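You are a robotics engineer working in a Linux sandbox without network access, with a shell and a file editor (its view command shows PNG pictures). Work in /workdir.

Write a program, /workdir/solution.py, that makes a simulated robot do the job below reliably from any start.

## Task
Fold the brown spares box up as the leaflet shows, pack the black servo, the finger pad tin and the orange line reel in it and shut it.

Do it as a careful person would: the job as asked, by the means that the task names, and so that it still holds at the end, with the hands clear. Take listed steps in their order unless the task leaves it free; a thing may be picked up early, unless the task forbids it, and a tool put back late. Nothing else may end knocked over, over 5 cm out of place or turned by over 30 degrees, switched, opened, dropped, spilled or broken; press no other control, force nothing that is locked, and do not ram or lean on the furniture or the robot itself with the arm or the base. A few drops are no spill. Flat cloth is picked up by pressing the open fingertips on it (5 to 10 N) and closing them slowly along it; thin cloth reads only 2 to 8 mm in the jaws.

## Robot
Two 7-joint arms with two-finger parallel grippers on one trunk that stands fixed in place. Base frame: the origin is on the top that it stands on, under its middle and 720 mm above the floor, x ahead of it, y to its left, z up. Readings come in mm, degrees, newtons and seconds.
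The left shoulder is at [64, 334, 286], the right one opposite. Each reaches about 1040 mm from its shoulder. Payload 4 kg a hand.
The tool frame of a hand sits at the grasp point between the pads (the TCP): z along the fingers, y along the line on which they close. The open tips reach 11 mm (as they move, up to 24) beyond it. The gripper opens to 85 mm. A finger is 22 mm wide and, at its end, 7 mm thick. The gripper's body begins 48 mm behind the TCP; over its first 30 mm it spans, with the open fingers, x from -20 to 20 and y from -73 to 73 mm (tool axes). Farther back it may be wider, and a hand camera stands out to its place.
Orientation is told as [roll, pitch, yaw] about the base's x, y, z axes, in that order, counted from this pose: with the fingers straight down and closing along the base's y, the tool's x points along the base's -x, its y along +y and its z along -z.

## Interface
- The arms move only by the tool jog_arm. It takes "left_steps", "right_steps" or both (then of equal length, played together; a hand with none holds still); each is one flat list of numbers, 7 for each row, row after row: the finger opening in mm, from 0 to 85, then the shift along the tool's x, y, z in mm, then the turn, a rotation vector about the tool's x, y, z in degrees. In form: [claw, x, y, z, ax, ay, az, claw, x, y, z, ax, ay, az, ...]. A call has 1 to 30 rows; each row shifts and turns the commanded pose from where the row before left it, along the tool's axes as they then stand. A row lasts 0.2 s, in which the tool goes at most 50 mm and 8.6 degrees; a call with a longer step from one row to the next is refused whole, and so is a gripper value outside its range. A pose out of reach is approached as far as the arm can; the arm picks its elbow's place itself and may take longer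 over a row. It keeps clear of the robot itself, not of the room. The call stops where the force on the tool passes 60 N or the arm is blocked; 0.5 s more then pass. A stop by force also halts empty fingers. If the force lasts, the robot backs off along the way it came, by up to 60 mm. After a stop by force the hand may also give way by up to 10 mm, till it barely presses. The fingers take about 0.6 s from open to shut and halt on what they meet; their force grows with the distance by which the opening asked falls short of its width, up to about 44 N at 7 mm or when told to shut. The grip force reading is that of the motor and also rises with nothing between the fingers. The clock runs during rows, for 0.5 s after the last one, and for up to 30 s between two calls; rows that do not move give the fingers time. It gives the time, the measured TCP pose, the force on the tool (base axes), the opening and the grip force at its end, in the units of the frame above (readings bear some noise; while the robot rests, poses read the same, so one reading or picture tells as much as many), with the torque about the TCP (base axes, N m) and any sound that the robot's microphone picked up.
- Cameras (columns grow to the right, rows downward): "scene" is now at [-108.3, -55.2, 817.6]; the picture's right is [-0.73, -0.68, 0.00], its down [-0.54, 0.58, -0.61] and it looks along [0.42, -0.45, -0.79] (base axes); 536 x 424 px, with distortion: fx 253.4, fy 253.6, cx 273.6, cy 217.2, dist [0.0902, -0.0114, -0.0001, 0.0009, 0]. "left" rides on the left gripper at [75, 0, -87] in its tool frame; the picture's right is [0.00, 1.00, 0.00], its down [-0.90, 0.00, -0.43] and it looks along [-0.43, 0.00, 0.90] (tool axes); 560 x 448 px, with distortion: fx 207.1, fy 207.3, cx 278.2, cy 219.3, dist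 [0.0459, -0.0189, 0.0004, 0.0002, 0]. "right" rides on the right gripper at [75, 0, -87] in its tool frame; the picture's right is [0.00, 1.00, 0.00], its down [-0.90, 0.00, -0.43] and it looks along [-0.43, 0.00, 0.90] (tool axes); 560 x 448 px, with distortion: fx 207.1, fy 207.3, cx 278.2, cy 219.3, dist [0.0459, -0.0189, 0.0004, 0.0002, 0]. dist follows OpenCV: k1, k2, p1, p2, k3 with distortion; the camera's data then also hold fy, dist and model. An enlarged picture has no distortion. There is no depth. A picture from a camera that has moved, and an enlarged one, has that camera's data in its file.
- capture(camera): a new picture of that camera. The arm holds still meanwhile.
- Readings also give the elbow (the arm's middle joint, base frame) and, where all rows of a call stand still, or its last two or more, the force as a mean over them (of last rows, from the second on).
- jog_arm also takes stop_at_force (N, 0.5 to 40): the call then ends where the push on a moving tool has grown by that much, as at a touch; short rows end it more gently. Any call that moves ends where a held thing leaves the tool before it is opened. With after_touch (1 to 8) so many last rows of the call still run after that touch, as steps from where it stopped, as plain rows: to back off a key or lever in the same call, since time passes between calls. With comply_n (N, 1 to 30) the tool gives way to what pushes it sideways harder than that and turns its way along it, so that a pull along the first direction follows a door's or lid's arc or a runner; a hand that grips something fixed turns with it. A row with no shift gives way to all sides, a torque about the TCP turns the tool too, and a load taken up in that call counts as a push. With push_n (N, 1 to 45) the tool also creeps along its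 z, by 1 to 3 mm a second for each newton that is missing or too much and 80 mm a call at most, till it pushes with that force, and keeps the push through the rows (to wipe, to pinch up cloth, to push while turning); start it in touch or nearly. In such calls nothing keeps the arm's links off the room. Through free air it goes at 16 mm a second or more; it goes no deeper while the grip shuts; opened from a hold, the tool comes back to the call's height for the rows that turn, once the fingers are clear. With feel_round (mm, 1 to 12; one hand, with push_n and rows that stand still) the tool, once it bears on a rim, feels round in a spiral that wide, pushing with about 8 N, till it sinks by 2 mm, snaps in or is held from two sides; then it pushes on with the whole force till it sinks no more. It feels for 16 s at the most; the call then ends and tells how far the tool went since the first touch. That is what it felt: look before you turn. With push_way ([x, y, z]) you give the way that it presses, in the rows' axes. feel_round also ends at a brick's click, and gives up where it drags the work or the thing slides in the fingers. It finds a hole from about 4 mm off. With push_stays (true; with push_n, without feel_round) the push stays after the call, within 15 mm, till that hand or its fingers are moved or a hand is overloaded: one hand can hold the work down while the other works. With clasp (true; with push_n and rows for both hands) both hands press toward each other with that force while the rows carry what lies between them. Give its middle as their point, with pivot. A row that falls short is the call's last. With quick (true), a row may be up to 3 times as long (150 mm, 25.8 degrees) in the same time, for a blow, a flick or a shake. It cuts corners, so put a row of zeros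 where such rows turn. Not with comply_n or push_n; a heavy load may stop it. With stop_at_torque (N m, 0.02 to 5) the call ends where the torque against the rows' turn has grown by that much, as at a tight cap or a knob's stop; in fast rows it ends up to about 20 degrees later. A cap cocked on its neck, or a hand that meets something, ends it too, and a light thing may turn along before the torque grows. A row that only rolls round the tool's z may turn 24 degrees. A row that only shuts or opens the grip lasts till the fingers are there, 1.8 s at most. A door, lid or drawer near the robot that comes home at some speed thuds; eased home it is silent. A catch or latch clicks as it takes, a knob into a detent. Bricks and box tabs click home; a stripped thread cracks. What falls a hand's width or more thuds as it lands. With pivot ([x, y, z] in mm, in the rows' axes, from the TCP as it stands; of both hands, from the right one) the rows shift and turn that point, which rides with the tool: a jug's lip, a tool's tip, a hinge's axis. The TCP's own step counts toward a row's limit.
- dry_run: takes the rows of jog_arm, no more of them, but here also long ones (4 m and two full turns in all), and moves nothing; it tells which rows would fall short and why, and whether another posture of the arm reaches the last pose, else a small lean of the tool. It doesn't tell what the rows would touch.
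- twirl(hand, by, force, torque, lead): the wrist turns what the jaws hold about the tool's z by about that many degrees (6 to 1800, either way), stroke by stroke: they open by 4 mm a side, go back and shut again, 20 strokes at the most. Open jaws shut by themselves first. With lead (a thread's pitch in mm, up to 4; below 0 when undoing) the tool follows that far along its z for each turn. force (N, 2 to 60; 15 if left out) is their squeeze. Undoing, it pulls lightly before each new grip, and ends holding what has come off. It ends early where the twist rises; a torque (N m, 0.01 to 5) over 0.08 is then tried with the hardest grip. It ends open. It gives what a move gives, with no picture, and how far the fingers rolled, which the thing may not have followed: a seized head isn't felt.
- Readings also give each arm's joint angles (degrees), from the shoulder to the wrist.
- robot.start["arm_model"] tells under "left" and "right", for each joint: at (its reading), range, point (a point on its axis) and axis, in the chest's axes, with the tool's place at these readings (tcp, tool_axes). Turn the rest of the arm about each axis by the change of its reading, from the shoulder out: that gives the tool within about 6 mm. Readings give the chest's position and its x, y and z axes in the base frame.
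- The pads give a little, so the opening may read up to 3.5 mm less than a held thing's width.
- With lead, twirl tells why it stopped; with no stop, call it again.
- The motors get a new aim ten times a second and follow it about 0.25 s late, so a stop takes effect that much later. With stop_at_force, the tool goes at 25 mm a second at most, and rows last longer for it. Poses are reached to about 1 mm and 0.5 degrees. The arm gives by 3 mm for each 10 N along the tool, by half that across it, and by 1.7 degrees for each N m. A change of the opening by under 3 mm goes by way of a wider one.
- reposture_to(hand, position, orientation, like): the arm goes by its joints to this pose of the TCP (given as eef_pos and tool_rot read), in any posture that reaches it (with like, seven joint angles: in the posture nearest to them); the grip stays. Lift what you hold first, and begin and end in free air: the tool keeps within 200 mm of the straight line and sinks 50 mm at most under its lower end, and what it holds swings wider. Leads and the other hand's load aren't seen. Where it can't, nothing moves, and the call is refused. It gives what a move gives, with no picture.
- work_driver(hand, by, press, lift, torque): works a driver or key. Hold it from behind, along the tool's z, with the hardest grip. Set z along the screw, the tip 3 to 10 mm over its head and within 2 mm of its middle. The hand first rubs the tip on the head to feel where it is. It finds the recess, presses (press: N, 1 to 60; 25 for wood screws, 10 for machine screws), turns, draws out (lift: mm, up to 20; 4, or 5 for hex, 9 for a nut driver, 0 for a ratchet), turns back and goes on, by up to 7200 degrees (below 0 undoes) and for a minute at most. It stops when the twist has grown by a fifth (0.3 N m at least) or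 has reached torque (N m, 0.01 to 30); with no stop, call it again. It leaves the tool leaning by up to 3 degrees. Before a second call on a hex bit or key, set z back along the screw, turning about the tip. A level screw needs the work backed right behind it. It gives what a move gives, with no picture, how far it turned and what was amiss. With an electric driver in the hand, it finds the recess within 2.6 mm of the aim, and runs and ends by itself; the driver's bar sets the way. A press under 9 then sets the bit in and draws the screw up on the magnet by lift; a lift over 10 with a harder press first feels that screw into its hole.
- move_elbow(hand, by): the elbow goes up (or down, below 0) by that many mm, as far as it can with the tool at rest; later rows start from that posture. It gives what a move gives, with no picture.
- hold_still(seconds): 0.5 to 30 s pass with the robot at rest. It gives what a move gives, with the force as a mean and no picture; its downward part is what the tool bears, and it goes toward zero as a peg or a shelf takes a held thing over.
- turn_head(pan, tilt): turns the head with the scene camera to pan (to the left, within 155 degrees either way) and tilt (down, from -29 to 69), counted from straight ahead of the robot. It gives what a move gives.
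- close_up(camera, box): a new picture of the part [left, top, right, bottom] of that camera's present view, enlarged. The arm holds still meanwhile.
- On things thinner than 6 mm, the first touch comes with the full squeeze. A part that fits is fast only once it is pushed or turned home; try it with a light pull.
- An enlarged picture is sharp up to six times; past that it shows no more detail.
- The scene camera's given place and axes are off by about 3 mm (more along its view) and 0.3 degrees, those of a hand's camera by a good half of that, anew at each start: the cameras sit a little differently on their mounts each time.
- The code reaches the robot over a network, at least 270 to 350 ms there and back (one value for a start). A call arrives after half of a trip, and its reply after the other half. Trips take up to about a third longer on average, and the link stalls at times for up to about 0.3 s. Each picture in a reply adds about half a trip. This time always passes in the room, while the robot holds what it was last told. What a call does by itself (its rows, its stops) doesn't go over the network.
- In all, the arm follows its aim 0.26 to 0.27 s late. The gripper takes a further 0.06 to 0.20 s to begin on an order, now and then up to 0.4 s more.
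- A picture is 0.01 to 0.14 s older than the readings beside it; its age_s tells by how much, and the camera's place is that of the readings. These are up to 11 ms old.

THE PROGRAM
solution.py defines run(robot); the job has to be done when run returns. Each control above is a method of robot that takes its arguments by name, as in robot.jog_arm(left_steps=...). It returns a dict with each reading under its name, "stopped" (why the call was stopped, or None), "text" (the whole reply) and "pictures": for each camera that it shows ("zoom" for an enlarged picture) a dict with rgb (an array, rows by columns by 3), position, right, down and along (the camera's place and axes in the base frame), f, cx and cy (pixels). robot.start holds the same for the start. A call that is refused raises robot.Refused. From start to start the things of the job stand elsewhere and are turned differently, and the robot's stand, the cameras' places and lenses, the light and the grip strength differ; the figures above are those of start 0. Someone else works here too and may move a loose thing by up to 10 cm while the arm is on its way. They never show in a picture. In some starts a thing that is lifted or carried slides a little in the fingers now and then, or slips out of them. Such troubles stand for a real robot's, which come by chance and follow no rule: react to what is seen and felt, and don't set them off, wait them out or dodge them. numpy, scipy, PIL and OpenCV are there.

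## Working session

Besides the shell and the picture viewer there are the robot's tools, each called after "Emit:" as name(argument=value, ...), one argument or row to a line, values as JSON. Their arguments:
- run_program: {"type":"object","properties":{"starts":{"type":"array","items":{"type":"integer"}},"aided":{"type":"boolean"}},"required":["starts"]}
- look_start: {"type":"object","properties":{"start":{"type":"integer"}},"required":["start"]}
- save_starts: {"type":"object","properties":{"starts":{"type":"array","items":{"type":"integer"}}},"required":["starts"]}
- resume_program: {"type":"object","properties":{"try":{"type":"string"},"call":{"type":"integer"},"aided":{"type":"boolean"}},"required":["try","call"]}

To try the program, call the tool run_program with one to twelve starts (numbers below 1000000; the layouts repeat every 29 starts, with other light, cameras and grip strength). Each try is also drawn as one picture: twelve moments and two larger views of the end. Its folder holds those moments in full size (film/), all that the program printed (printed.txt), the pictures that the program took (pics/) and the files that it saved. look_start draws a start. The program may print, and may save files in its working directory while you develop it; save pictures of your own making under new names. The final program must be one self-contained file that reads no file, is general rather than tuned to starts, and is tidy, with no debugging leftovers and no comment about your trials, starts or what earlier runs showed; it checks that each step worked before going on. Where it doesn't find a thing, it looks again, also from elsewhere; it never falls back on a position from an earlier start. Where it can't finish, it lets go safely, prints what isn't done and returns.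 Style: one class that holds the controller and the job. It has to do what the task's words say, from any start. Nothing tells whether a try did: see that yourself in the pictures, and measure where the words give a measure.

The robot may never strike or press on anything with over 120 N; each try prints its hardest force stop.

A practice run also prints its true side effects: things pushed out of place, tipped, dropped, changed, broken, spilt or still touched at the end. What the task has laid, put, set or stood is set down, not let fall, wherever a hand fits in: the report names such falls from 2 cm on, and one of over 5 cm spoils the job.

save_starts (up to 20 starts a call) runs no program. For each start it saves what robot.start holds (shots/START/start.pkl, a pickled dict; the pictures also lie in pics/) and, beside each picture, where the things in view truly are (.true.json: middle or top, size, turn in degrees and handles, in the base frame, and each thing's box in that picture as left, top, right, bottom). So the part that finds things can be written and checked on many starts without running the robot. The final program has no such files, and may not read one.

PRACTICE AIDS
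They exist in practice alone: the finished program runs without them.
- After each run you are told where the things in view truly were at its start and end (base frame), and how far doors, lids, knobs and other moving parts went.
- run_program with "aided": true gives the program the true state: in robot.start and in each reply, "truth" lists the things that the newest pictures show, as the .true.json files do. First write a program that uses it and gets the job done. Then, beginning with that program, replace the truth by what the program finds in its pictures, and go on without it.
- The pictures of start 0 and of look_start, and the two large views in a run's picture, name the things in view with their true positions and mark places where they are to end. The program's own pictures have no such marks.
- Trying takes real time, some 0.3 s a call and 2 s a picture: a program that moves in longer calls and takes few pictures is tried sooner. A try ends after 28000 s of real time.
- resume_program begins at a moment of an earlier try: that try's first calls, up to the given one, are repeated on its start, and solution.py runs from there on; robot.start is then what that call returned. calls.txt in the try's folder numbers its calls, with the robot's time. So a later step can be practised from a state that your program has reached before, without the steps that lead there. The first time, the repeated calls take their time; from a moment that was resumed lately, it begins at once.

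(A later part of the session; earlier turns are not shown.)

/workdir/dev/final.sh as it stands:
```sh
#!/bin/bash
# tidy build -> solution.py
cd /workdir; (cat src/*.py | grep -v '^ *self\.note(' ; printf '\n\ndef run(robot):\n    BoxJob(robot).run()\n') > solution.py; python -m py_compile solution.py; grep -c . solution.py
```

```bash
cd /workdir; cat src/c_plan.py
```

```text
    # ------------------------------------------------------------------ room and clearance

    def posture(self, hand, p, R):
        """The wrist, the elbow and the tool's roll at these tool poses, and how far the arm is inside its joint ranges."""
        shoulder, tool = self.shoulder[hand], R[..., 2]
        wrist = p - WRIST_TO_TCP * tool
        span = wrist - shoulder
        length = np.linalg.norm(span, axis=-1)
        ahead = unit(span * (1, 1, 0))
        bend = np.clip((UPPER_ARM ** 2 + length ** 2 - FOREARM ** 2) / (2 * UPPER_ARM * length), -1, 1)
        tilt = np.pi / 2 - np.arcsin(span[..., 2] / length) - np.arccos(bend)
        elbow = shoulder + UPPER_ARM * (np.sin(tilt)[..., None] * ahead + np.cos(tilt)[..., None] * Z)
        fore = unit(wrist - elbow)
        hinge = unit(np.cross(fore, tool))
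        swing = np.degrees(np.arccos(np.clip(dot(hinge, np.cross(Z, ahead)), -1, 1)))
        pitch = np.degrees(np.arccos(np.clip(dot(fore, tool), -1, 1)))
        roll = np.degrees(np.arctan2(dot(hinge, R[..., 0]), -dot(hinge, R[..., 1])))
        ease = np.minimum.reduce([length - 258, 712 - length, 2 * (112 - pitch), 2 * (pitch - 6), 95 - swing,
                                  165 - np.abs(roll), 3 * (np.degrees(tilt) + 2)])
        return wrist, elbow, roll, ease

    def arm_shape(self, hand, p, R, width=0.0):
        """Balls that fill the arm at these tool poses, and how far it is inside its joint ranges."""
        wrist, elbow, _, ease = self.posture(hand, p, R)
        for spot in (spot for arm, spot in self.barred if arm == hand):
            ease = np.minimum(ease, np.linalg.norm(wrist - spot, axis=-1) - 50)
        share = vec(.25, .5, .75, 1)[:, None]
        balls = np.concatenate([self.hand_balls(p, R, width),
                                wrist[..., None, :] + share * (elbow - wrist)[..., None, :],
                                elbow[..., None, :] + share[:3] * (self.shoulder[hand] - elbow)[..., None, :]], -2)
        return balls, ease

    def leaflet_gap(self, points):
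        """Distance of points from the A-shaped leaflet."""
        half, foot, lean, top = LEAFLET
        local = (points - self.leaflet[0]) @ self.leaflet[1]
        y, z = np.abs(local[..., 1] - lean), local[..., 2]
        foot = np.where(local[..., 1] < lean, foot + lean, foot - lean)
        slope = np.hypot(foot, top)
        across = (y * top + (z - top) * foot) / slope
        beyond = np.maximum(((z - top) * top - y * foot) / slope, 0)
        side = np.where(beyond > 0, np.hypot(across, beyond), across)
        end = np.abs(local[..., 0]) - half
        return np.where((side > 0) & (end > 0), np.hypot(side, end), np.maximum(side, end))

    def trunk_gap(self, points):
        """Distance of points from the camera mast and the feet of both arms."""
        gaps = []
        for a, b, radius in self.posts:
            t = np.clip(dot(points - a, b - a) / dot(b - a, b - a), 0, 1)
            gaps.append(np.linalg.norm(points - a - t[..., None] * (b - a), axis=-1) - radius)
        return np.minimum.reduce(gaps)

    def table_gaps(self, points):
        """Distances of points inside the table's edges; the last edge is the open one at the robot."""
        return self.table[:, 2] - points[..., :2] @ self.table[:, :2].T

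    def room_gaps(self, hand, balls):
        """Least distances of an arm from the leaflet, the trunk, the table top and the walls.

        Fingertips that work at the table's level also have to be inside its open edge.
        """
        n = len(HAND_BALLS) + 4
        keep, edges = np.minimum(self.radii[:, None], self.table_gaps(self.shoulder[hand])[:3] - 40), self.table_gaps(balls)
        edges[..., 1] -= np.clip(1.5 * (balls[..., 2] - 420), 0, PEGS)
        return [(self.leaflet_gap(balls) - self.radii - 8).min(-1), (self.trunk_gap(balls[..., :n, :]) - self.radii[:n]).min(-1),
                np.minimum((balls[..., 4:, 2] - self.radii[4:]).min(-1), np.where(balls[..., 0, 2] < 20, edges[..., 0, 3], 99)),
                (edges[..., :3] - keep).min((-1, -2))]

    def room_gap(self, hand, balls):
        return np.minimum.reduce(self.room_gaps(hand, balls))

    def ball_gap(self, a, b):
        """Least distance between two sets of arm balls."""
        n = a.shape[-2]
        square = dot(a, a)[..., :, None] + dot(b, b)[..., None, :] - 2 * a @ np.swapaxes(b, -1, -2)
        return (np.sqrt(np.maximum(square, 0)) - self.radii[:n, None] - self.radii[:n]).min((-1, -2))

    @staticmethod
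    def panel_frames(angles):
        """For each panel, the turn and shift that take it from the flat blank to its folded place."""
        frames = {"floor": (np.eye(3), np.zeros(3))}
        for name, (parent, point, out, _) in PANELS.items():
            if parent:
                R0, t0 = frames[parent]
                R, pivot = turn(np.cross((*out, 0), Z), angles.get(name, 0.0)), vec(*point, CARD / 2)
                frames[name] = R0 @ R, t0 + R0 @ (pivot - R @ pivot)
        return frames

    def card_gap(self, balls, angles, skip=()):
        """Least distance of arm balls, given in the box frame, from the panels that stand up."""
        gap = np.full(balls.shape[:-2], 999.0)
        for name, (R, t) in self.panel_frames(angles).items():
            if name not in skip and np.abs(R - np.eye(3)).max() > .05:
                outline = np.array(PANELS[name][3])
                low, high = vec(*outline.min(0), 0), vec(*outline.max(0), CARD)
                local = (balls - t) @ R
                away = np.linalg.norm(local - np.clip(local, low, high), axis=-1)
                gap = np.minimum(gap, (away - self.radii[:balls.shape[-2]]).min(-1))
        return gap

    @staticmethod
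    def hand_balls(p, R, width=0.0):
        local = HAND_BALLS[:, :3] + np.multiply.outer(width, np.outer(BALL_SPREAD, Y))
        return p[..., None, :] + local @ np.swapaxes(R, -1, -2)

    # ------------------------------------------------------------------ ways to hold and to push

    @staticmethod
    def tool_turn(heading, lean):
        """Tool axes with the camera toward heading and the wrist leant along the vector lean, by its length."""
        lean = np.asarray(lean, float)
        tilt = np.radians(np.stack([-lean[..., 1], lean[..., 0], 0 * lean[..., 0]], -1))
        return Rotation.from_rotvec(tilt).as_matrix() @ turn(Z, np.asarray(heading) + 180.0) @ DOWN

    def tool_turns(self, heading, x, y):
        """The same for arrays of headings and of leans toward x and y."""
        heading, x, y = np.broadcast_arrays(heading, x, y)
        return self.tool_turn(heading.ravel(), np.c_[x.ravel(), y.ravel()]).reshape(*heading.shape, 3, 3)

    @staticmethod
    def keyed(keys, **more):
        """Ways of one hand with the poses that are checked for clearance, picked from its paths."""
        return dict(more, p=np.stack([p[:, k] for (p, _), k in keys], 1), R=np.stack([R[:, k] for (_, R), k in keys], 1))

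    @staticmethod
    def tip_offset(R, out=None):
        """From the spot that the shut fingertips touch to the TCP: on a floor, or on an edge that faces out."""
        corners = R @ (TIP * [(1, 1, 1), (1, -1, 1), (-1, 1, 1), (-1, -1, 1)]).T
        offset = -R[..., 2] * TIP[2]
        offset[..., 2] = -corners[..., 2, :].min(-1)
        if out is not None:
            offset = offset - out * (dot(offset, out) + (out @ corners).min(-1))[..., None]
        return offset

    def holds(self, spots, angles, count=260, most=30):
        """A fixed random choice of ways to press on these spots of the card."""
        rng = np.random.default_rng(1)
        n = count * 4
        spot = np.array(spots, float)[rng.integers(len(spots), size=n)]
        way, size = rng.uniform(0, 2 * np.pi, n), most * np.sqrt(rng.uniform(0, 1, n))
        R = self.tool_turn(rng.integers(8, size=n) * 45.0, size[:, None] * np.stack([np.cos(way), np.sin(way)], 1))
        p = spot + self.tip_offset(R)
        free = np.flatnonzero(self.card_gap(self.hand_balls(p, R), angles) > 5)[:count]
        return dict(spot=spot[free], p=p[free, None], R=R[free, None], cost=(size[free] / 12) ** 2)

    def pair_up(self, push, hold, angles, skip, line=None):
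        """A step: its pushes, its holds, and how well each push goes with each hold."""
        if push["R"].ndim == 3:
            push["R"] = np.repeat(push["R"][:, None], push["p"].shape[1], 1)
        pushing = self.hand_balls(push["p"], push["R"], push.get("width", 0))
        holding = self.hand_balls(hold["p"], hold["R"])
        gap = np.array([self.ball_gap(balls, holding).min(1) for balls in pushing])
        gap = np.minimum(gap, 10 + 3 * self.card_gap(pushing, angles, skip).min(1)[:, None])
        cost = push["cost"][:, None] + hold["cost"]
        if line is not None:
            off = np.abs(dot(push["spot"][:, None] - hold["spot"], line))
            gap, cost = np.where(off <= 25, gap, -99), cost + (off / 15) ** 2
        return dict(push=push, hold=hold, gap=gap, cost=cost)

    def flap_step(self, name, angles):
        """Ways to lift a long flap by its edge and to fold it right over."""
        parent, point, out, outline = PANELS[name]
        point, out = vec(*point, 0), vec(*out, 0)
        along = np.cross(Z, out)
        depth = (np.array(outline) @ out[:2]).max() - point @ out
        stations = np.linspace(-1, 1, 5) * (36 if "wing" in name else 60 if "side" in name else 45)
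        station, flip, lean = np.array(list(itertools.product(stations, (0, 180), (-24, -12, 0, 12, 24)))).T
        R = self.tool_turn(np.degrees(np.arctan2(out[1], out[0])) + flip, lean[:, None] * along[:2] + out[:2])
        spot = point + station[:, None] * along
        keys = np.array([(depth + 12) * out + 60 * Z, (depth + 12) * out + Z, -(depth - 9) * out + 8 * Z, -(depth - 12) * out + 75 * Z])
        push = dict(spot=spot, R=R, p=(spot + self.tip_offset(R, out))[:, None] + keys,
                    depth=depth + 0 * lean, cost=(lean / 12) ** 2 + (station / 60) ** 2)
        spots = [point + s * along - d * out + CARD * Z for s in stations for d in (120, 140, 155, 164)]
        return self.pair_up(push, self.holds(spots, angles), angles, [name], along)

    def ear_step(self, name, angles):
        """Ways to sweep an ear round its crease.

        The flat of the fingers turns with the ear and leans back, so that the tips push it low down;
        pushed higher, it would tip the side in and dig into the card under it.
        """
        side, end = np.sign(PANELS[name][1])
        flip, (outward, endward) = np.repeat((0, 180), 7), np.array(2 * [
            (5, 7), (1, 10), (11, 6), (11, 12), (2, 19), (12, 20), (2, 29)]).T
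        ear = np.linspace(-58, 160, 15)
        R = self.tool_turns(flip[:, None] + side * end * np.clip(ear, 5, 55), side * outward[:, None], end * endward[:, None])
        ear = np.radians(ear)[:, None]
        along = np.cos(ear) * end * Y - np.sin(ear) * side * X
        ahead = -np.cos(ear) * side * X - np.sin(ear) * end * Y
        rise = 42 * R[..., 2] / R[..., 2, 2, None] * (1, 1, 0)
        flat, edge = np.abs(dot(R[..., 0], ahead)), np.abs(dot(R[..., 1], ahead))
        lead = TIP[0] * flat + np.maximum(TIP[1] * edge, 19 * edge + dot(rise, ahead)) + CARD / 2
        radius = 42 - dot(rise, along) * np.clip(ear[:, 0] - 1, 0, 1)
        path = vec(side * 91.5, end * 93.3, 5.5) + radius[..., None] * along - lead[..., None] * ahead + self.tip_offset(R)
        nudge = vec(side * 93, end * 72, 28) + self.tip_offset(R[:, 0], side * X)
        push = self.keyed([((path, R), k) for k in (0, 0, 7, 14)] + [((nudge[:, None], R), 0)], path=path, turns=R,
                          cost=(outward / 9) ** 2 + ((endward - 8) / 9) ** 2)
        push["p"][:, 0] += 62 * Z
        spots = [(x, y, CARD) for x in (-45, 0, 45) for y in ((-60,) if self.packed else (-70, -35, 0, 35, 70))]
        return self.pair_up(push, self.holds(spots, angles), angles, [name, PANELS[name][0]])

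    def front_step(self, angles):
        """Ways to lift the front strip, roll it over the ears, turn the hand and pinch the wall."""
        station, flip, twist, lean = np.array(list(itertools.product((-15, 0, 15), (-90, 90), (-90, 90), (-18, -12, -6, 0, 6, 12, 18)))).T
        R = self.tool_turns(flip[:, None] + np.outer(twist, (0, 0, 0, .5, 1, 1)), lean[:, None], vec(-1, -1, -1, 0, 0, 0))
        spot = station[:, None] * X
        keys = vec((0, -222, 60), (0, -222, 1), (0, -67, 62), (0, -67, 62), (0, -67, 62), (0, -90, 8))
        push = dict(spot=spot, R=R, p=spot[:, None] + self.tip_offset(R) + keys, cost=(lean / 9) ** 2)
        spots = [(x, y, CARD) for x in (-30, -15, 0, 15, 30) for y in (50, 65, 80)]
        return self.pair_up(push, self.holds(spots, angles), angles, ["front wall", "wall top", "inner wall"], X)

    def back_step(self, angles):
        """Ways to pinch a wing and to raise the lid by it, which creases the back wall."""
        side, flip, back = np.array(list(itertools.product((-1, 1), (90, -90), (-8, 4, 16)))).T
        side, flip, back, late = [np.repeat(a, 3) for a in (side, flip, back)] + [np.tile((-16, -4, 8), len(side))]
        wall = np.array([0, 13, 26, 39, 52, 64, 76, 56, 36])
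        R = self.tool_turns(flip[:, None], 0, back[:, None] + (late - back)[:, None] * wall / 76)
        wall = np.radians(wall)[:, None]
        R = np.array([turn(np.cos(wall) * Y + np.sin(wall) * Z, -9 * s) for s in side]) @ R
        pads = (96.5 + 196 * np.cos(wall) - 28 * np.sin(wall)) * Y + (1.5 + 196 * np.sin(wall) + 28 * np.cos(wall)) * Z
        path = pads + 83 * side[:, None, None] * X - 11 * R[..., 2], R
        push = self.keyed([(path, k) for k in (0, 0, 3, 6)], path=path[0], turns=R, width=36.0,
                          cost=((back - late - 18) / 12) ** 2 + ((back - 6) / 12) ** 2)
        push["p"][:, 0] += 60 * Z
        hold = self.holds([(x, -60, CARD) for x in (-40, 0, 40)], angles, 120, 24)
        return self.pair_up(push, hold, angles, ["right lid wing", "left lid wing"])

    def lid_step(self, angles):
        """Ways to push the back wall home from behind and to fold the lid over,
        while the other hand backs the front wall and then guides the flap in.

        The lid takes the slope of the lower edge of the fingertips that clamp it at its hinge.
        """
        heading, back, aside = np.array([
            (heading, back, aside) for heading in (62, 90, 118, -90) for back in ((10, 18, 26) if heading > 0 else (24,))
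            for aside in (-20, -10, 0, 10, 20)]).T
        R = self.tool_turns(heading[:, None], aside[:, None], back[:, None] + np.zeros(len(BEHIND_LID)))
        marks = BEHIND_LID[:, :2] @ (Y, Z) - np.outer(np.tan(np.radians(back)), BEHIND_LID[:, 2])[..., None] * Y
        behind = marks + self.tip_offset(R, Y), R
        slant = aside / np.tan(np.radians(heading))
        R = self.tool_turns(heading[:, None], aside[:, None], vec(19, 11, 3) - slant[:, None])
        clamp = vec(0, 89, 54.5) - TIP[2] * R[..., 2] + TIP[1] * np.clip(8 * R[..., 2:, 1], -1, 1) * R[..., 1], R
        keys = [(behind, k) for k in (0, 1, 7, 9, 10)] + [(clamp, 0), (clamp, 2)]
        push = self.keyed(keys, cost=(aside / 11) ** 2 + ((back - 18) / 14) ** 2 + 4 * (np.abs(heading) != 90))
        (push["behind"], push["behind turns"]), (push["clamp"], push["clamp turns"]) = behind, clamp
        heading, aside = np.array(list(itertools.product((-90, 90), (-24, -12, 0, 12, 24)))).T
        R = self.tool_turns(heading[:, None], aside[:, None], np.outer(-22 - 14 * (heading > 0), (1, 0)))
        front = vec((0, -98, 32), (0, -83, 55.5)) + self.tip_offset(R, -Y), R
        hold = self.keyed([(front, k) for k in (0, 0, 0, 0, 0, 1, 1)], cost=(aside / 14) ** 2 + (heading > 0) * 5)
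        return self.pair_up(push, hold, {**angles, "back wall": 0}, ["lid flap", "right lid wing", "left lid wing"])

    def rate_step(self, step, place, enough=-99.0):
        """The best way to do a step with the box at this place: score, pushing hand, push and hold."""
        origin, axes = place
        push, hold = step["push"], step["hold"]
        best = (-99.0, None, None, None)
        for hand in HANDS:
            pushing, ease = self.arm_shape(hand, origin + push["p"] @ axes.T, axes @ push["R"], push.get("width", 0))
            can_push = ease.min(1)
            i = np.flatnonzero(can_push > enough)
            can_push = np.minimum(can_push[i], self.room_gap(hand, pushing[i]).min(1)) if len(i) else i
            if not len(i) or can_push.max() <= enough:
                continue
            holding, ease = self.arm_shape(OTHER[hand], origin + hold["p"] @ axes.T, axes @ hold["R"])
            j = np.flatnonzero(ease.min(1) > enough)
            if not len(j):
                continue
            can_hold = np.minimum(ease[j], self.room_gap(OTHER[hand], holding[j])).min(1)
            gap = np.minimum(np.minimum(can_push[:, None], can_hold), step["gap"][np.ix_(i, j)])
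            cost = step["cost"][np.ix_(i, j)]
            score = np.minimum(gap, 35) - cost
            a, b = np.unravel_index(np.argsort(-score, axis=None)[:24], score.shape)
            apart = np.minimum(self.ball_gap(pushing[i[a]], holding[j[b]]).min(1),
                               self.ball_gap(pushing[i[a], 0], holding[j[b], 0] + HOVER * Z)) - 10
            score = np.minimum(np.minimum(gap[a, b], apart), 35) - cost[a, b]
            k = np.argmax(score)
            if score[k] > best[0]:
                best = (score[k], hand, i[a[k]], j[b[k]])
        return best
```

```bash
cd /workdir; bash dev/final.sh; python -m pyflakes solution.py 2>&1 | head; awk 'length>140' solution.py | wc -l; awk '{print length}' solution.py | sort -n | tail -3; cat src/f_carry.py src/g_drag.py src/g_place.py
```

```text
1659
python3.13: No module named pyflakes
1
139
140
153

    # ------------------------------------------------------------------ carrying the things

    def grip_poses(self, name, centres, headings, lean):
        """Tool poses that hold a thing which stands at these places, and their clearances by hand."""
        R = turn(Z, headings + 180.0) @ turn(Y, lean) @ DOWN
        tilt = np.radians(abs(lean))
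        p = centres + (5 + 9 * np.cos(tilt) + 11 * np.sin(tilt)) * Z - 12 * R[..., 2]
        width = ITEMS[name][0]
        balls = self.hand_balls(p, R, width)
        near = self.card_gap((balls - self.place[0]) @ self.place[1], self.angles)
        for other, (centre, _) in self.items.items():
            if other != name:
                away = np.linalg.norm((balls[:, :2] - centre)[..., :2], axis=-1).min(1)
                near = np.minimum(near, away - ITEMS[other][1] - 13)
        gaps = {}
        for hand in HANDS:
            shape, ease = self.arm_shape(hand, p[:, None] + np.outer((0, 75), Z), R[:, None], width)
            gaps[hand] = np.minimum(np.minimum(ease, self.room_gap(hand, shape)).min(1), 2 * near + 8)
        return p, R, gaps

    def plan_carry(self, name, spots, costs):
        """The best hand to take a thing and set it on one of these spots, with both poses and where it ends; or None."""
        centre, yaw = self.items[name]
        headings = yaw + np.arange(0, 360, 90 if name == SERVO else 20)
        crosswise = np.sin(np.radians(headings - yaw)) ** 2 * (name == SERVO)
        centres = centre - 5 * np.outer(crosswise, turn(Z, yaw)[:, 1])
        spot, heading = np.array(list(itertools.product(range(len(spots)), np.arange(0, 360, 30 if len(spots) > 1 else 10)))).T
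        best = (0.0, None)
        for lean in (0.0, 14.0, -14.0, 28.0, -28.0, 42.0, -42.0):
            p, R, take = self.grip_poses(name, centres, headings, lean)
            q, Q, leave = self.grip_poses(name, spots[spot], heading, lean)
            for hand in HANDS:
                there = (np.linalg.norm(p + 75 * Z - self.aim[hand].p, axis=1) < 60) & (self.twists(R, self.aim[hand].R) < 12)
                takes = np.minimum(take[hand], 30) + 12 * there * (take[hand] > 5) - 15 * crosswise - 99 * (take[hand] <= 0)
                i = np.argmax(takes)
                swing = np.abs(wrap(heading - headings[i])) / 60
                x, y, _ = (spots[spot] - self.shoulder[hand]).T
                across = np.maximum(np.degrees(np.arctan2(-y * np.sign(self.shoulder[hand][1]), x)) - 55, 0)
                worths = np.minimum(leave[hand], 30) + takes[i] - costs[spot] - swing - across - (lean / 8) ** 2 + 200
                j = np.argmax(worths * (leave[hand] > 0))
                if min(take[hand][i], leave[hand][j]) > 0 and worths[j] > best[0]:
                    best = (worths[j], (hand, Aim(p[i], R[i]), Aim(q[j], Q[j]), (spots[spot[j]], yaw + heading[j] - headings[i])))
        return best[1]

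    @staticmethod
    def twists(R, other):
        """The angles between tool axes."""
        return np.degrees(np.arccos(np.clip(((R * other).sum((-1, -2)) - 1) / 2, -1, 1)))

    def carry(self, name, spots, costs):
        """Takes a thing and sets it on the best of these spots; tells whether a hand reaches both."""
        hand, steady = None, 0
        for _ in range(6):
            plan = self.plan_carry(name, spots, costs)
            if plan is None:
                return False
            take, leave, end = plan[1:]
            above = Aim(take.p + 75 * Z, take.R, ITEMS[name][0])
            if hand == plan[0] and np.linalg.norm(above.p - self.aim[hand].p) < 30 and self.twists(above.R, self.aim[hand].R) < 25:
                break
            hand = plan[0]
            self.bring({hand: above})
            if steady == 2:
                break
            views, before = self.look(hand), self.items[name][0]
            if self.find_item(name, views):
                steady = (steady + 1) * (np.linalg.norm(self.items[name][0] - before) < 6)
            else:
                del self.items[name]
                self.seek_items(views + self.look("scene"))
                hand, steady = None, 0
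        else:
            raise Setback(f"the {name} did not stay where it was seen")
        self.must_move({hand: [above, above._replace(p=take.p + 26 * Z, step=25)]})
        self.move({hand: [take._replace(width=above.width, step=5)]}, stop_at_force=5)
        if self.pose(hand)[0][2] > take.p[2] + 4:
            raise Lost(f"the fingers did not get round the {name}")
        self.carrying = hand, name, take
        del self.items[name]
        self.must_move({hand: [take]})
        self.check_grip()
        self.move({hand: [self.shifted(hand, 75 * Z, 25)]})
        self.carry_to(leave)
        self.set_down(leave.p[2])
        self.items[name], views = end, self.look(hand)
        if not self.find_item(name, views):
            del self.items[name]
            raise Lost(f"the {name} was not seen where it was set down")
        self.review(views)
        return True

    def check_grip(self):
        """Makes sure that what is carried is still in the hand; else notes where it was lost."""
        hand, name, _ = self.carrying
        if self.reply[hand + "_gripper_width"] < 8 or "held thing" in str(self.reply["stopped"]):
            self.carrying, self.fallen[name] = None, self.pose(hand)[0]
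            raise Lost(f"the {name} is not in the hand")

    def carry_to(self, aim):
        self.check_grip()
        try:
            self.bring({self.carrying[0]: aim._replace(p=aim.p + 75 * Z)})
        finally:
            self.check_grip()

    def set_down(self, height):
        """Lowers what is carried till it is felt to stand, with the TCP about at that height, and lets go."""
        hand, name, _ = self.carrying
        self.move({hand: [self.shifted(hand, (height + 22 - self.aim[hand].p[2]) * Z, 25)]})
        self.check_grip()
        self.move({hand: [self.shifted(hand, -30 * Z, 2.5)]}, stop_at_force=4)
        self.note("set down", hand)
        self.carrying = None
        if name in self.fallen:
            self.fallen[name] = self.aim[hand].p
        self.slip_to(hand, self.aim[hand]._replace(width=ITEMS[name][0]))
        self.lift_off(hand)

    def room_for(self, points, paths):
        """How far points on the table are from where the flat blank goes on these slide paths."""
        origin, axes = self.from_slide(np.concatenate(paths))
        local = np.einsum("kij,nki->nkj", axes, points[:, None] - origin)[..., :2]
        return np.linalg.norm(local - np.clip(local, (-141, -200), (141, 371)), axis=-1).min(1)

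    def park(self, name, paths):
        """Sets a thing on a free spot of the table, off these slide paths."""
        spots = self.table_grid(0.0, 30.0).reshape(-1, 3)
        spots = spots[(self.table_gaps(spots).min(-1) > 55) & (self.leaflet_gap(spots) > 80) & (self.trunk_gap(spots) > 70)]
        for other, (centre, _) in self.items.items():
            spots = spots[np.linalg.norm(spots - centre, axis=1) > (105 if other != name else 0)]
        room = self.room_for(spots, paths)
        far = np.linalg.norm(spots - paths[-1][-1] * (1, 1, 0), axis=1) + np.linalg.norm(spots - self.items[name][0], axis=1) / 2
        costs = np.maximum(110 - room, 0) / 3 + np.maximum(130 - self.table_gaps(spots)[:, 3], 0) / 6 + far / 40
        order = [k for k in np.argsort(costs) if room[k] > 78][:240:3]
        if not order or not self.carry(name, spots[order], costs[order]):
            raise Setback(f"no free spot was found for the {name}")

    def clear_way(self, paths, later):
        """Takes the loose things off these slide paths and, where it can, off the later ones too."""
        for name in ITEMS:
            if not self.is_inside(name) and self.room_for(self.items[name][0][None], paths)[0] < 64:
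                for count in range(len(later), -1, -1):
                    try:
                        self.park(name, paths + later[:count])
                        break
                    except Setback as error:
                        if self.carrying or isinstance(error, Lost) or name not in self.items or not count:
                            raise

    def is_inside(self, name):
        return "front wall" in self.done and np.abs((self.items[name][0] - self.place[0]) @ self.place[1]).max() < 80

    def spot_for(self, name):
        return self.place[0] + self.place[1] @ PACKED[name]

    def review(self, views):
        """Looks whether the packed things still lie on their spots."""
        for name in list(self.packed):
            if self.spot_item(name, views) and np.linalg.norm(self.items[name][0] - self.spot_for(name)) > 22:
                self.packed.remove(name)

    def pack(self):
        """Sets the things in the box. One that no hand can bring there at once is first set down nearer;
        one that has fallen in is taken up again and set down, unless no hand fits round it."""
        for _ in range(9):
            name = next((name for name in ITEMS if name not in self.packed), None)
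            if name is None:
                return
            carried = self.carry(name, self.spot_for(name)[None], np.zeros(1))
            if self.is_inside(name):
                self.packed.add(name)
            elif not carried:
                self.park(name, [self.as_slide(self.place)[None]])
        raise Setback("the things did not stay in the box")

    # ------------------------------------------------------------------ sliding the blank

    @staticmethod
    def as_slide(place):
        """A place of the box as x and y of the middle of the blank, and its turn."""
        origin, axes = place
        return vec(*(origin + 85 * axes[:, 1])[:2], heading_of(axes))

    @staticmethod
    def from_slide(q):
        axes = turn(Z, q[..., 2].ravel()).reshape(*q.shape[:-1], 3, 3)
        return q * (1, 1, 0) - 85 * axes[..., 1], axes

    def rim(self, angles, spacing=30):
        """Points along the edges of all panels, in the box frame."""
        points = []
        for name, (R, t) in self.panel_frames(angles).items():
            outline = np.array([(x, y, CARD / 2) for x, y in PANELS[name][3]])
            for a, b in zip(outline, np.roll(outline, 1, 0)):
                points += list(np.linspace(a, b, int(np.linalg.norm(b - a) / spacing) + 1, endpoint=False) @ R.T + t)
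        return np.array(points)

    def blank_gap(self, q, rim):
        """Least distance of the blank, at these slide places, from the leaflet, the table's edges and the trunk."""
        origin, axes = self.from_slide(q)
        points = origin[..., None, :] + rim @ np.swapaxes(axes, -1, -2)
        trunk = np.where(rim[:, 2] > 5, self.trunk_gap(points) + 8, 99)
        edges = (self.table_gaps(points) + (0, 0, 0, 80)).min(-1)
        return np.minimum.reduce([self.leaflet_gap(points), edges, trunk]).min(-1)

    def slide_path(self, start, goal, done):
        """Slide places that lead the blank to its goal, clear of the room, and how much clearance they lack."""
        rim, t, rng = self.rim(self.angles_after(done), 45), np.linspace(0, 1, 25), np.random.default_rng(3)
        goal = vec(*goal[:2], start[2] + wrap(goal[2] - start[2]))
        ends = self.blank_gap(np.array([start, goal]), rim)
        rise = np.linalg.norm((goal - start) * (1, 1, 3)) / 8
        need = np.minimum.reduce([ends[0] - 2 + rise * t, ends[1] - 2 + rise * (1 - t), 0 * t + 25])
        bumps = np.stack([np.interp(t, (0, .25, .75, 1), weights) for weights in ((0, 1, 0, 0), (0, 0, 1, 0))], 1)
        line, bend = start + t[:, None] * (goal - start), np.zeros((1, 2, 3))
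        for spread in (1, .5, .25, 0):
            q = line + bumps @ bend
            lack = np.maximum(need - self.blank_gap(q, rim), 0).max(1)
            k = np.argmin(lack + np.linalg.norm(np.diff(q, axis=1) * (1, 1, 3), axis=2).sum(1) / 25)
            if lack[k] < 1:
                break
            noise = rng.normal(size=(60, 1, 3)) + .6 * rng.normal(size=(60, 2, 3))
            noise[0] = 0
            bend = bend[k] + spread * noise * (45, 45, 10 * bool(done))
        return q[k], lack[k]

    def spaced(self, path):
        """A slide path in even, short stretches."""
        length = np.r_[0, np.cumsum(self.travel(path[:-1], path[1:]))]
        marks = np.linspace(0, length[-1], int(length[-1] / 24) + 2)
        return np.stack([np.interp(marks, length, column) for column in path.T], 1)

    def handles(self, done):
        """Tool poses, in the box frame, that pinch a wall which stands up after these steps."""
        poses = []
        for name in ("right side", "left side"):
            if name in done:
                point, out = vec(*PANELS[name][1], 26), vec(*PANELS[name][2], 0)
                along = np.cross(Z, out)
                for station, flip, lean in itertools.product((-45, 0, 45), (90, -90), np.linspace(-42, 42, 7)):
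                    R = self.tool_turn(np.degrees(np.arctan2(out[1], out[0])) + flip, lean * along[:2])
                    poses.append((point + (station - .5 * lean) * along - TIP[2] * R[:, 2], R, (lean / 20) ** 2))
        p, R, cost = map(np.array, zip(*poses))
        free = self.card_gap(self.hand_balls(p, R, 36), self.angles_after(done), ("right side", "left side")) > 0
        return p[free], R[free], cost[free]

    def slide_poses(self, hand, path, done):
        """Ways for a hand to take the blank along a path: by a wall, or by a fingertip while all is flat."""
        origin, axes = self.from_slide(path)
        if done:
            p, R, cost = self.handles(done)
            return origin + np.einsum("kij,nj->nki", axes, p), axes @ R[:, None], cost
        spots = [(x, y, CARD) for x in (-50, 0, 50) for y in (-60, 0, 60, 190, 270)]
        ways = list(itertools.product(spots, (-90, 0, 90), (-40, -20, 0, 20, 40), (-25, 0, 25)))
        spot, style = np.array([way[0] for way in ways]), np.array([way[1:] for way in ways], float)
        at = origin + np.einsum("kij,nj->nki", axes, spot)
        span = at - self.shoulder[hand]
        bearing = np.degrees(np.arctan2(span[..., 1], span[..., 0]))
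        R = turn(Z, bearing.ravel()).reshape(*bearing.shape, 3, 3) @ self.tool_turn(style[:, 0], style[:, 1:])[:, None]
        return at + self.tip_offset(R), R, (np.hypot(*style[:, 1:].T) / 12) ** 2 + np.abs(spot[:, 1] - 40) / 30

    def plan_slide(self, path, done, least):
        """The hand and its poses that take the blank farthest along a path in one go, with at least that clearance."""
        best = (0, None, None, None)
        for hand in HANDS:
            p, R, cost = self.slide_poses(hand, path, done)
            margin, alive = np.full(len(p), 30.0), np.arange(len(p))
            for k in range(len(path)):
                balls, ease = self.arm_shape(hand, p[alive, k][:, None] + np.outer((0, 60), Z), R[alive, k][:, None], 30)
                margin[alive] = np.minimum(margin[alive], np.minimum(ease, self.room_gap(hand, balls)).min(1))
                alive = alive[margin[alive] > least]
                if not len(alive):
                    break
                i = alive[np.argmax((margin - cost)[alive])]
                worth = 40 * k + margin[i] - cost[i] - np.linalg.norm(p[i, 0] - self.aim[hand].p) / 60
                if k and (best[1] is None or worth > best[0]):
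                    best = (worth, hand, p[i, :k + 1], R[i, :k + 1])
        return best[1:]

    def can_slide(self, path, done):
        """Whether the hands, taking turns, get the blank to the end of a path."""
        path = self.spaced(path)
        for _ in range(5):
            if self.travel(path[0], path[-1]) < 9:
                return True
            hand, p, _ = self.plan_slide(path, done, 9)
            if hand is None:
                break
            path = path[len(p) - 1:]
        return False

    def slide(self, hand, p, R):
        """Takes hold of the blank and slides it through these poses; tells whether it was still there to take."""
        width, before = 36.0 if self.done else 0.0, self.place
        above, way = Aim(p[0] + 60 * Z, R[0], width), [Aim(*pose) for pose in zip(p, R)]
        goals = {hand: above}
        if min(self.arms_apart(hand, aim, self.aim[OTHER[hand]]) for aim in way) < 50 or self.aim[OTHER[hand]].p[2] < 150:
            goals[OTHER[hand]] = self.aside(OTHER[hand], above, *way)
        self.bring(goals)
        self.find_box([hand])
        shift = self.place[0] + self.place[1] @ ((p[0] - before[0]) @ before[1]) - p[0]
        if np.linalg.norm(shift) > 15:
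            return False
        way = [aim._replace(p=aim.p + shift * (1 - k / len(way)), step=20) for k, aim in enumerate(way)]
        if self.done:
            self.must_move({hand: [way[0]._replace(p=way[0].p + 50 * Z, width=width)] + [way[0]._replace(width=w) for w in (width, 16, 8)]})
            self.pinch(hand)
            self.must_move({hand: way[1:]})
            self.pinch(hand, width)
        else:
            self.must_move({hand: self.press(hand, way[0], 10)})
            down = self.aim[hand].p - way[0].p
            self.must_move({hand: [aim._replace(p=aim.p + down, step=14) for aim in way[1:]]})
        self.lift_off(hand)
        return True

    def slide_to(self, goal, names, later):
        """Slides the blank to a slide place, in as many goes as it takes till these steps can be done there."""
        for _ in range(10):
            now = self.as_slide(self.place)
            goal = vec(*goal[:2], goal[2] if self.done else now[2])
            near = self.travel(now, goal) < 9
            if near or self.travel(now, goal) < 60 and self.steps_at(now, self.done, 6.0)[0][:len(names)] == names:
                self.clear_way([now[None]], later)
                return
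            path = self.spaced(self.slide_path(now, goal, self.done)[0])
            self.clear_way([path], later)
            hand, p, R = self.plan_slide(path, self.done, 3)
            if hand is None:
                break
            if self.slide(hand, p, R):
                self.relocate(path[len(p) - 1])
                self.find_box([hand])
        raise Setback("the blank could not be slid to where both hands reach it")

    # ------------------------------------------------------------------ choosing where to work

    def step_for(self, name, done):
        """The ways to do a step, with all the card standing that may stand by then."""
        key = name, bool(done)
        if key not in self.steps:
            stage = next(k for k, names in enumerate(STAGES) if name in names)
            angles = self.angles_after([other for names in STAGES[:stage + 1] for other in names if other != name and done])
            build = {"front wall": self.front_step, "back wall": self.back_step, "lid": self.lid_step}
            self.steps[key] = build[name](angles) if name in build else (self.ear_step if "ear" in name else self.flap_step)(name, angles)
        return self.steps[key]

    @staticmethod
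    def angles_after(done):
        """The angles at which the panels stand after these steps."""
        angles = {}
        for name in done:
            angles.update(FOLDED[name])
        return angles

    @staticmethod
    def next_steps(done):
        """The steps of which any may come next."""
        return next(([name for name in names if name not in done] for names in STAGES if set(names) - set(done)), [])

    def score_at(self, name, q, done):
        """How well a step can be done at a slide place; below zero it cannot."""
        key = (name, bool(done), *q.round(1))
        if key not in self.scores:
            before, after = (self.rim(self.angles_after(steps), 60) for steps in (done, done + [name] * (name != "lid")))
            rising = after[:, 2] > 5
            free = self.blank_gap(q, np.r_[before[rising] + 20 * Z, after[rising]]) > 8
            self.scores[key] = self.rate_step(self.step_for(name, done), self.from_slide(q), 0.0)[0] if free else -99.0
        return self.scores[key]

    def steps_at(self, q, done, enough):
        """The steps that can be done in a row at a slide place, and the least of their scores."""
        names, least = [], 35.0
        while True:
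            name = next((n for n in self.next_steps(done + names) if self.score_at(n, q, done + names) >= enough), None)
            if name is None:
                return names, least
            least = min(least, self.score_at(name, q, done + names))
            names.append(name)

    def candidates(self, now, done):
        """Slide places near both arms where the blank is clear of the room, the nearer ones likelier first.

        While all is flat the blank can only be shifted, not turned.
        """
        rng = np.random.default_rng(4)
        q = rng.uniform((40, -620, -180), (620, 480, 180), (40000 if done else 4000, 3))
        q[:, 2] = q[:, 2] if done else now[2]
        q = q[np.maximum(*(np.linalg.norm(q[:, :2] - s[:2], axis=1) for s in self.shoulder.values())) < 880]
        luck, rim = rng.uniform(.4, 1, len(q)), self.rim(self.angles_after(done), 60)
        for part in (rim[::13], rim[::4], rim):
            free = self.blank_gap(q, part) > 20
            q, luck = q[free], luck[free]
        return q[np.argsort(self.travel(now, q) * luck)]

    @staticmethod
    def travel(a, b):
        """How far the blank's ends go between two slide places."""
        return np.hypot(np.linalg.norm((b - a)[..., :2], axis=-1), 3 * wrap((b - a)[..., 2]))

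    def good_places(self, now, done, waiting):
        """Tries slide places from a list till enough are rated, and varies the best; gives them with their steps, the best first."""
        found, rng, rim = [], np.random.default_rng(5), self.rim(self.angles_after(done), 60)

        def consider(q):
            for enough in (8.0, 1.0):
                names, least = self.steps_at(q, done, enough)
                if names:
                    travel = self.travel(now, q)
                    worth = 12 * len(names) + min(least, 20) - 40 * (least < 8) + min(self.blank_gap(q, rim), 40) / 5
                    found.append((worth - travel / 30 - 10 * (travel > 0), q, names))
                    found.sort(key=lambda entry: -entry[0])
                    return

        begun = len(self.scores)
        for q in waiting:
            consider(q)
            if found and len(self.scores) - begun > (450 if found[0][0] > 10 else 1200):
                break
        for _ in range(40 if found else 0):
            q = found[rng.integers(min(3, len(found)))][1] + rng.normal(size=3) * (18, 18, 6 * bool(done))
            if self.blank_gap(q, rim) > 20:
                consider(q)
        return [entry[1:] for entry in found[:8] + found[8::6]]

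    def places(self, now, done):
        """Up to three choices, far apart, of where to do the next steps: the slide path to that place, and those steps."""
        offered = []

        def is_new(q):
            return len(offered) < 3 and all(self.travel(q, other) > 250 for other in offered)

        waiting = filter(is_new, [now, *self.candidates(now, done)])
        for _ in range(3):
            for q, names in self.good_places(now, done, waiting):
                if is_new(q):
                    path, lack = self.slide_path(now, q, done)
                    if lack < 8 and self.can_slide(path, done):
                        offered.append(q)
                        yield path, names

    def plan_work(self, now, done, effort):
        """The slide paths and the steps at the end of each, for all that is left to do; None if there is no way."""
        if not self.next_steps(done):
            return []
        for path, names in self.places(now, done):
            rest = self.plan_work(path[-1], done + names, effort)
            if rest is not None:
                return [(path, names)] + rest
            if len(self.scores) > effort:
                break
        return None
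```

```bash
cd /workdir; awk 'length>140 {print FILENAME": "FNR": "$0}' src/*.py | cut -c1-200; bash dev/final.sh; grep -n "note\b" solution.py | head
```

```text
src/e_move.py: 143:         need = np.minimum(np.minimum(ends[0] + rise, ends[1] + rise[::-1]) - 3, np.minimum(ends[0].min() + rise, ends[1].min() + rise[::-1]).clip(9, 22))
1659
```

Emit:
run_program(
  starts=[49,50,52,53,56,57,29,55,38,51,54,42],
)

```text
start 49: the program ran to its end; ended at 1893 s after 666 calls; force stops 0; side effects: none; picture: runs/068_start49/film.png
truly, at the start (base frame, mm): brown spares box middle [208.0, 111.0, 2.0], turned 14.0 degrees; black servo middle [9.0, -190.0, 10.0], turned 54.0 degrees; brown spares box inside top [207.0, 113.0, 3.0], turned 14.0 degrees; finger pad tin middle [311.0, -127.0, 10.0], turned 126.0 degrees; orange line reel middle [405.0, -179.0, 10.0], turned -166.0 degrees; leaflet middle [525.0, 105.0, 133.0], turned -92.0 degrees; brown spares box right front ear middle [349.0, 20.0, 2.0], turned to -0.0 degrees (shut 90.0, open 0.0); brown spares box right side middle [320.0, 139.0, 2.0], turned to 0.0 degrees (shut 90.0, open 0.0); brown spares box right back ear middle [291.0, 256.0, 2.0], turned to 0.0 degrees (shut 90.0, open 0.0); brown spares box front wall middle [236.0, -6.0, 2.0], turned to -0.0 degrees (shut 90.0, open 0.0); brown spares box wall top middle [243.0, -33.0, 2.0], turned to -0.0 degrees (shut 90.0, open 0.0); brown spares box inner wall middle [250.0, -60.0, 2.0], turned to 0.0 degrees (shut 90.0, open 0.0); brown spares box back wall middle [179.0, 229.0, 2.0], turned to -0.0 degrees (shut 90.0, open 0.0); brown spares box right lid wing middle [253.0, 370.0, 2.0], turned to 0.0 degrees (shut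 90.0, open 0.0); brown spares box left front ear middle [124.0, -35.0, 2.0], turned to -0.0 degrees (shut 90.0, open 0.0); brown spares box left side middle [95.0, 84.0, 2.0], turned to 0.0 degrees (shut 90.0, open 0.0)
truly, at the end (base frame, mm): brown spares box middle [268.0, 20.0, 2.0], turned -2.0 degrees; brown spares box wall top middle [265.0, -73.0, 51.0], turned to 86.6 degrees (shut 90.0, open 0.0); brown spares box front wall middle [265.0, -76.0, 26.0], turned to 89.4 degrees (shut 90.0, open 0.0); brown spares box inner wall middle [265.0, -69.0, 27.0], turned to 92.5 degrees (shut 90.0, open 0.0); brown spares box lid flap middle [267.0, -29.0, 178.0], turned to -35.7 degrees (shut 90.0, open 0.0); brown spares box right side middle [360.0, 17.0, 26.0], turned to 89.6 degrees (shut 90.0, open 0.0); leaflet middle [530.0, 105.0, 133.0], turned -91.0 degrees; brown spares box back wall middle [272.0, 120.0, 26.0], turned to 82.0 degrees (shut 90.0, open 0.0); brown spares box lid middle [269.0, 50.0, 105.0], turned to 61.4 degrees (shut 90.0, open 0.0)
truly, parts that move: brown spares box right front ear turns from 90 (shut) to 0 (open) degrees: -0 at the start, -78.8 to 150.3 on the way, 89.6 at the end; brown spares box right side turns from 90 (shut) to 0 (open) degrees: 0 at the start, -0.1 to 161.4 on the way, 89.6 at the end; brown spares box right back ear turns from 90 (shut) to 0 (open) degrees: 0 at the start, -78.8 to 153.3 on the way, 89.3 at the end; brown spares box front wall turns from 90 (shut) to 0 (open) degrees: -0 at the start, -0.1 to 90.8 on the way, 89.4 at the end; brown spares box wall top turns from 90 (shut) to 0 (open) degrees: -0 at the start, -0 to 96.6 on the way, 86.6 at the end; brown spares box inner wall turns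 from 90 (shut) to 0 (open) degrees: 0 at the start, 0 to 108.7 on the way, 92.5 at the end; brown spares box back wall turns from 90 (shut) to 0 (open) degrees: -0 at the start, -0.2 to 88.9 on the way, 82 at the end; brown spares box right lid wing turns from 90 (shut) to 0 (open) degrees: 0 at the start, 0 to 172 on the way, 96 at the end
The box is folded, packed and shut.

start 50: the program ran to its end; ended at 861 s after 351 calls; force stops 0; side effects: none; picture: runs/068_start50/film.png
truly, at the start (base frame, mm): brown spares box middle [180.0, 138.0, 2.0], turned 10.0 degrees; black servo middle [204.0, -116.0, 10.0], turned -159.0 degrees; brown spares box inside top [180.0, 139.0, 3.0], turned 10.0 degrees; finger pad tin middle [377.0, -39.0, 10.0], turned -118.0 degrees; orange line reel middle [377.0, -118.0, 10.0], turned 75.0 degrees; leaflet middle [468.0, 263.0, 133.0], turned -83.0 degrees; brown spares box right side middle [295.0, 158.0, 2.0], turned to 0.0 degrees (shut 90.0, open 0.0); brown spares box right back ear middle [273.0, 277.0, 2.0], turned to 0.0 degrees (shut 90.0, open 0.0); brown spares box right front ear middle [316.0, 38.0, 2.0], turned to -0.0 degrees (shut 90.0, open 0.0); brown spares box right lid wing middle [242.0, 393.0, 2.0], turned to 0.0 degrees (shut 90.0, open 0.0); brown spares box back wall middle [159.0, 257.0, 2.0], turned to -0.0 degrees (shut 90.0, open 0.0); brown spares box inner wall middle [211.0, -36.0, 2.0], turned to 0.0 degrees (shut 90.0, open 0.0); brown spares box front wall middle [202.0, 18.0, 2.0], turned to -0.0 degrees (shut 90.0, open 0.0); brown spares box wall top middle [207.0, -9.0, 2.0], turned to -0.0 degrees (shut 90.0, open 0.0)
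truly, at the end (base frame, mm): brown spares box middle [396.0, -82.0, 2.0], turned 56.0 degrees; brown spares box wall top middle [474.0, -134.0, 51.0], turned to 90.2 degrees (shut 90.0, open 0.0); brown spares box front wall middle [477.0, -135.0, 26.0], turned to 89.4 degrees (shut 90.0, open 0.0); brown spares box inner wall middle [471.0, -131.0, 26.0], turned to 89.0 degrees (shut 90.0, open 0.0); brown spares box left side middle [345.0, -158.0, 26.0], turned to 89.5 degrees (shut 90.0, open 0.0); brown spares box left lid wing middle [346.0, -149.0, 29.0], turned to 98.3 degrees (shut 90.0, open 0.0); brown spares box lid middle [390.0, -78.0, 48.0], turned to 94.2 degrees (shut 90.0, open 0.0); leaflet middle [468.0, 263.0, 133.0], turned -83.0 degrees; brown spares box right side middle [447.0, -5.0, 26.0], turned to 89.5 degrees (shut 90.0, open 0.0); brown spares box back wall middle [315.0, -28.0, 26.0], turned to 87.6 degrees (shut 90.0, open 0.0)
truly, parts that move: brown spares box right side turns from 90 (shut) to 0 (open) degrees: 0 at the start, 0 to 161.4 on the way, 89.5 at the end; brown spares box right back ear turns from 90 (shut) to 0 (open) degrees: 0 at the start, -78.9 to 159.6 on the way, 89.5 at the end; brown spares box right front ear turns from 90 (shut) to 0 (open) degrees: -0 at the start, -78.9 to 159.8 on the way, 89.6 at the end; brown spares box right lid wing turns from 90 (shut) to 0 (open) degrees: 0 at the start, 0 to 172 on the way, 98.9 at the end; brown spares box back wall turns from 90 (shut) to 0 (open) degrees: -0 at the start, -0.2 to 90.5 on the way, 87.6 at the end; brown spares box inner wall turns from 90 (shut) to 0 (open) degrees: 0 at the start, 0 to 110.2 on the way, 89 at the end; brown spares box front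 wall turns from 90 (shut) to 0 (open) degrees: -0 at the start, -0.1 to 90.8 on the way, 89.4 at the end; brown spares box wall top turns from 90 (shut) to 0 (open) degrees: -0 at the start, -0 to 96.9 on the way, 90.2 at the end
The box is folded, packed and shut.

start 52: the program ran to its end; ended at 757 s after 317 calls; force stops 0; side effects: none; picture: runs/068_start52/film.png
truly, at the start (base frame, mm): brown spares box middle [196.0, 104.0, 2.0], turned -18.0 degrees; black servo middle [166.0, -173.0, 10.0], turned 113.0 degrees; brown spares box inside top [197.0, 105.0, 3.0], turned -18.0 degrees; finger pad tin middle [352.0, -264.0, 10.0], turned 137.0 degrees; orange line reel middle [313.0, -115.0, 10.0], turned 150.0 degrees; leaflet middle [521.0, 86.0, 133.0], turned -95.0 degrees; brown spares box right back ear middle [344.0, 183.0, 2.0], turned to 0.0 degrees (shut 90.0, open 0.0); brown spares box right side middle [307.0, 68.0, 2.0], turned to 0.0 degrees (shut 90.0, open 0.0); brown spares box right lid wing middle [372.0, 300.0, 2.0], turned to 0.0 degrees (shut 90.0, open 0.0); brown spares box right front ear middle [269.0, -49.0, 2.0], turned to -0.0 degrees (shut 90.0, open 0.0); brown spares box back wall middle [234.0, 219.0, 2.0], turned to -0.0 degrees (shut 90.0, open 0.0); brown spares box lid middle [269.0, 329.0, 2.0], turned to 0.0 degrees (shut 90.0, open 0.0); brown spares box front wall middle [159.0, -12.0, 2.0], turned to -0.0 degrees (shut 90.0, open 0.0)
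truly, at the end (base frame, mm): brown spares box middle [286.0, 207.0, 2.0], turned -10.0 degrees; brown spares box back wall middle [302.0, 302.0, 26.0], turned to 89.9 degrees (shut 90.0, open 0.0); brown spares box right side middle [377.0, 191.0, 26.0], turned to 89.4 degrees (shut 90.0, open 0.0); brown spares box lid middle [287.0, 212.0, 48.0], turned to 91.9 degrees (shut 90.0, open 0.0); tape roll middle [616.0, 600.0, 562.0], turned -90.0 degrees; tape roll middle [616.0, 450.0, 562.0], turned -90.0 degrees; leaflet middle [521.0, 86.0, 133.0], turned -95.0 degrees; brown spares box left side middle [196.0, 222.0, 26.0], turned to 89.4 degrees (shut 90.0, open 0.0)
truly, parts that move: brown spares box right back ear turns from 90 (shut) to 0 (open) degrees: 0 at the start, -78.6 to 150.7 on the way, 89.6 at the end; brown spares box right side turns from 90 (shut) to 0 (open) degrees: 0 at the start, 0 to 161.3 on the way, 89.4 at the end; brown spares box right lid wing turns from 90 (shut) to 0 (open) degrees: 0 at the start, 0 to 172 on the way, 98.7 at the end; brown spares box right front ear turns from 90 (shut) to 0 (open) degrees: -0 at the start, -78.7 to 152.9 on the way, 89.6 at the end; brown spares box back wall turns from 90 (shut) to 0 (open) degrees: -0 at the start, -0.2 to 90.5 on the way, 89.9 at the end; brown spares box lid turns from 90 (shut) to 0 (open) degrees: 0 at the start, -0.3 to 91.9 on the way, 91.9 at the end; brown spares box front wall turns from 90 (shut) to 0 (open) degrees: -0 at the start, -0.1 to 90.8 on the way, 89.4 at the end; brown spares box inner wall turns from 90 (shut) to 0 (open) degrees: 0 at the start, 0 to 109.7 on the way, 91.6 at the end
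The box is folded, packed and shut.

start 53: the program ran to its end; ended at 1603 s after 1042 calls; force stops 0; side effects: none; picture: runs/068_start53/film.png
truly, at the start (base frame, mm): brown spares box middle [233.0, -232.0, 2.0], turned 59.0 degrees; black servo middle [480.0, -580.0, 10.0], turned 70.0 degrees; brown spares box inside top [231.0, -231.0, 3.0], turned 59.0 degrees; finger pad tin middle [500.0, -407.0, 10.0], turned 125.0 degrees; orange line reel middle [431.0, -452.0, 10.0], turned 155.0 degrees; leaflet middle [356.0, 37.0, 133.0], turned -44.0 degrees; brown spares box right side middle [293.0, -133.0, 2.0], turned to 0.0 degrees (shut 90.0, open 0.0); brown spares box inner wall middle [384.0, -324.0, 2.0], turned to 0.0 degrees (shut 90.0, open 0.0); brown spares box right front ear middle [398.0, -197.0, 2.0], turned to -0.0 degrees (shut 90.0, open 0.0); brown spares box wall top middle [360.0, -310.0, 2.0], turned to -0.0 degrees (shut 90.0, open 0.0); brown spares box front wall middle [336.0, -295.0, 2.0], turned to -0.0 degrees (shut 90.0, open 0.0); brown spares box right back ear middle [190.0, -70.0, 2.0], turned to 0.0 degrees (shut 90.0, open 0.0); brown spares box left front ear middle [277.0, -395.0, 2.0], turned to -0.0 degrees (shut 90.0, open 0.0); brown spares box back wall middle [129.0, -169.0, 2.0], turned to -0.0 degrees (shut 90.0, open 0.0); brown spares box right lid wing middle [83.0, -16.0, 2.0], turned to 0.0 degrees (shut 90.0, open 0.0); brown spares box left side middle [172.0, -331.0, 2.0], turned to 0.0 degrees (shut 90.0, open 0.0)
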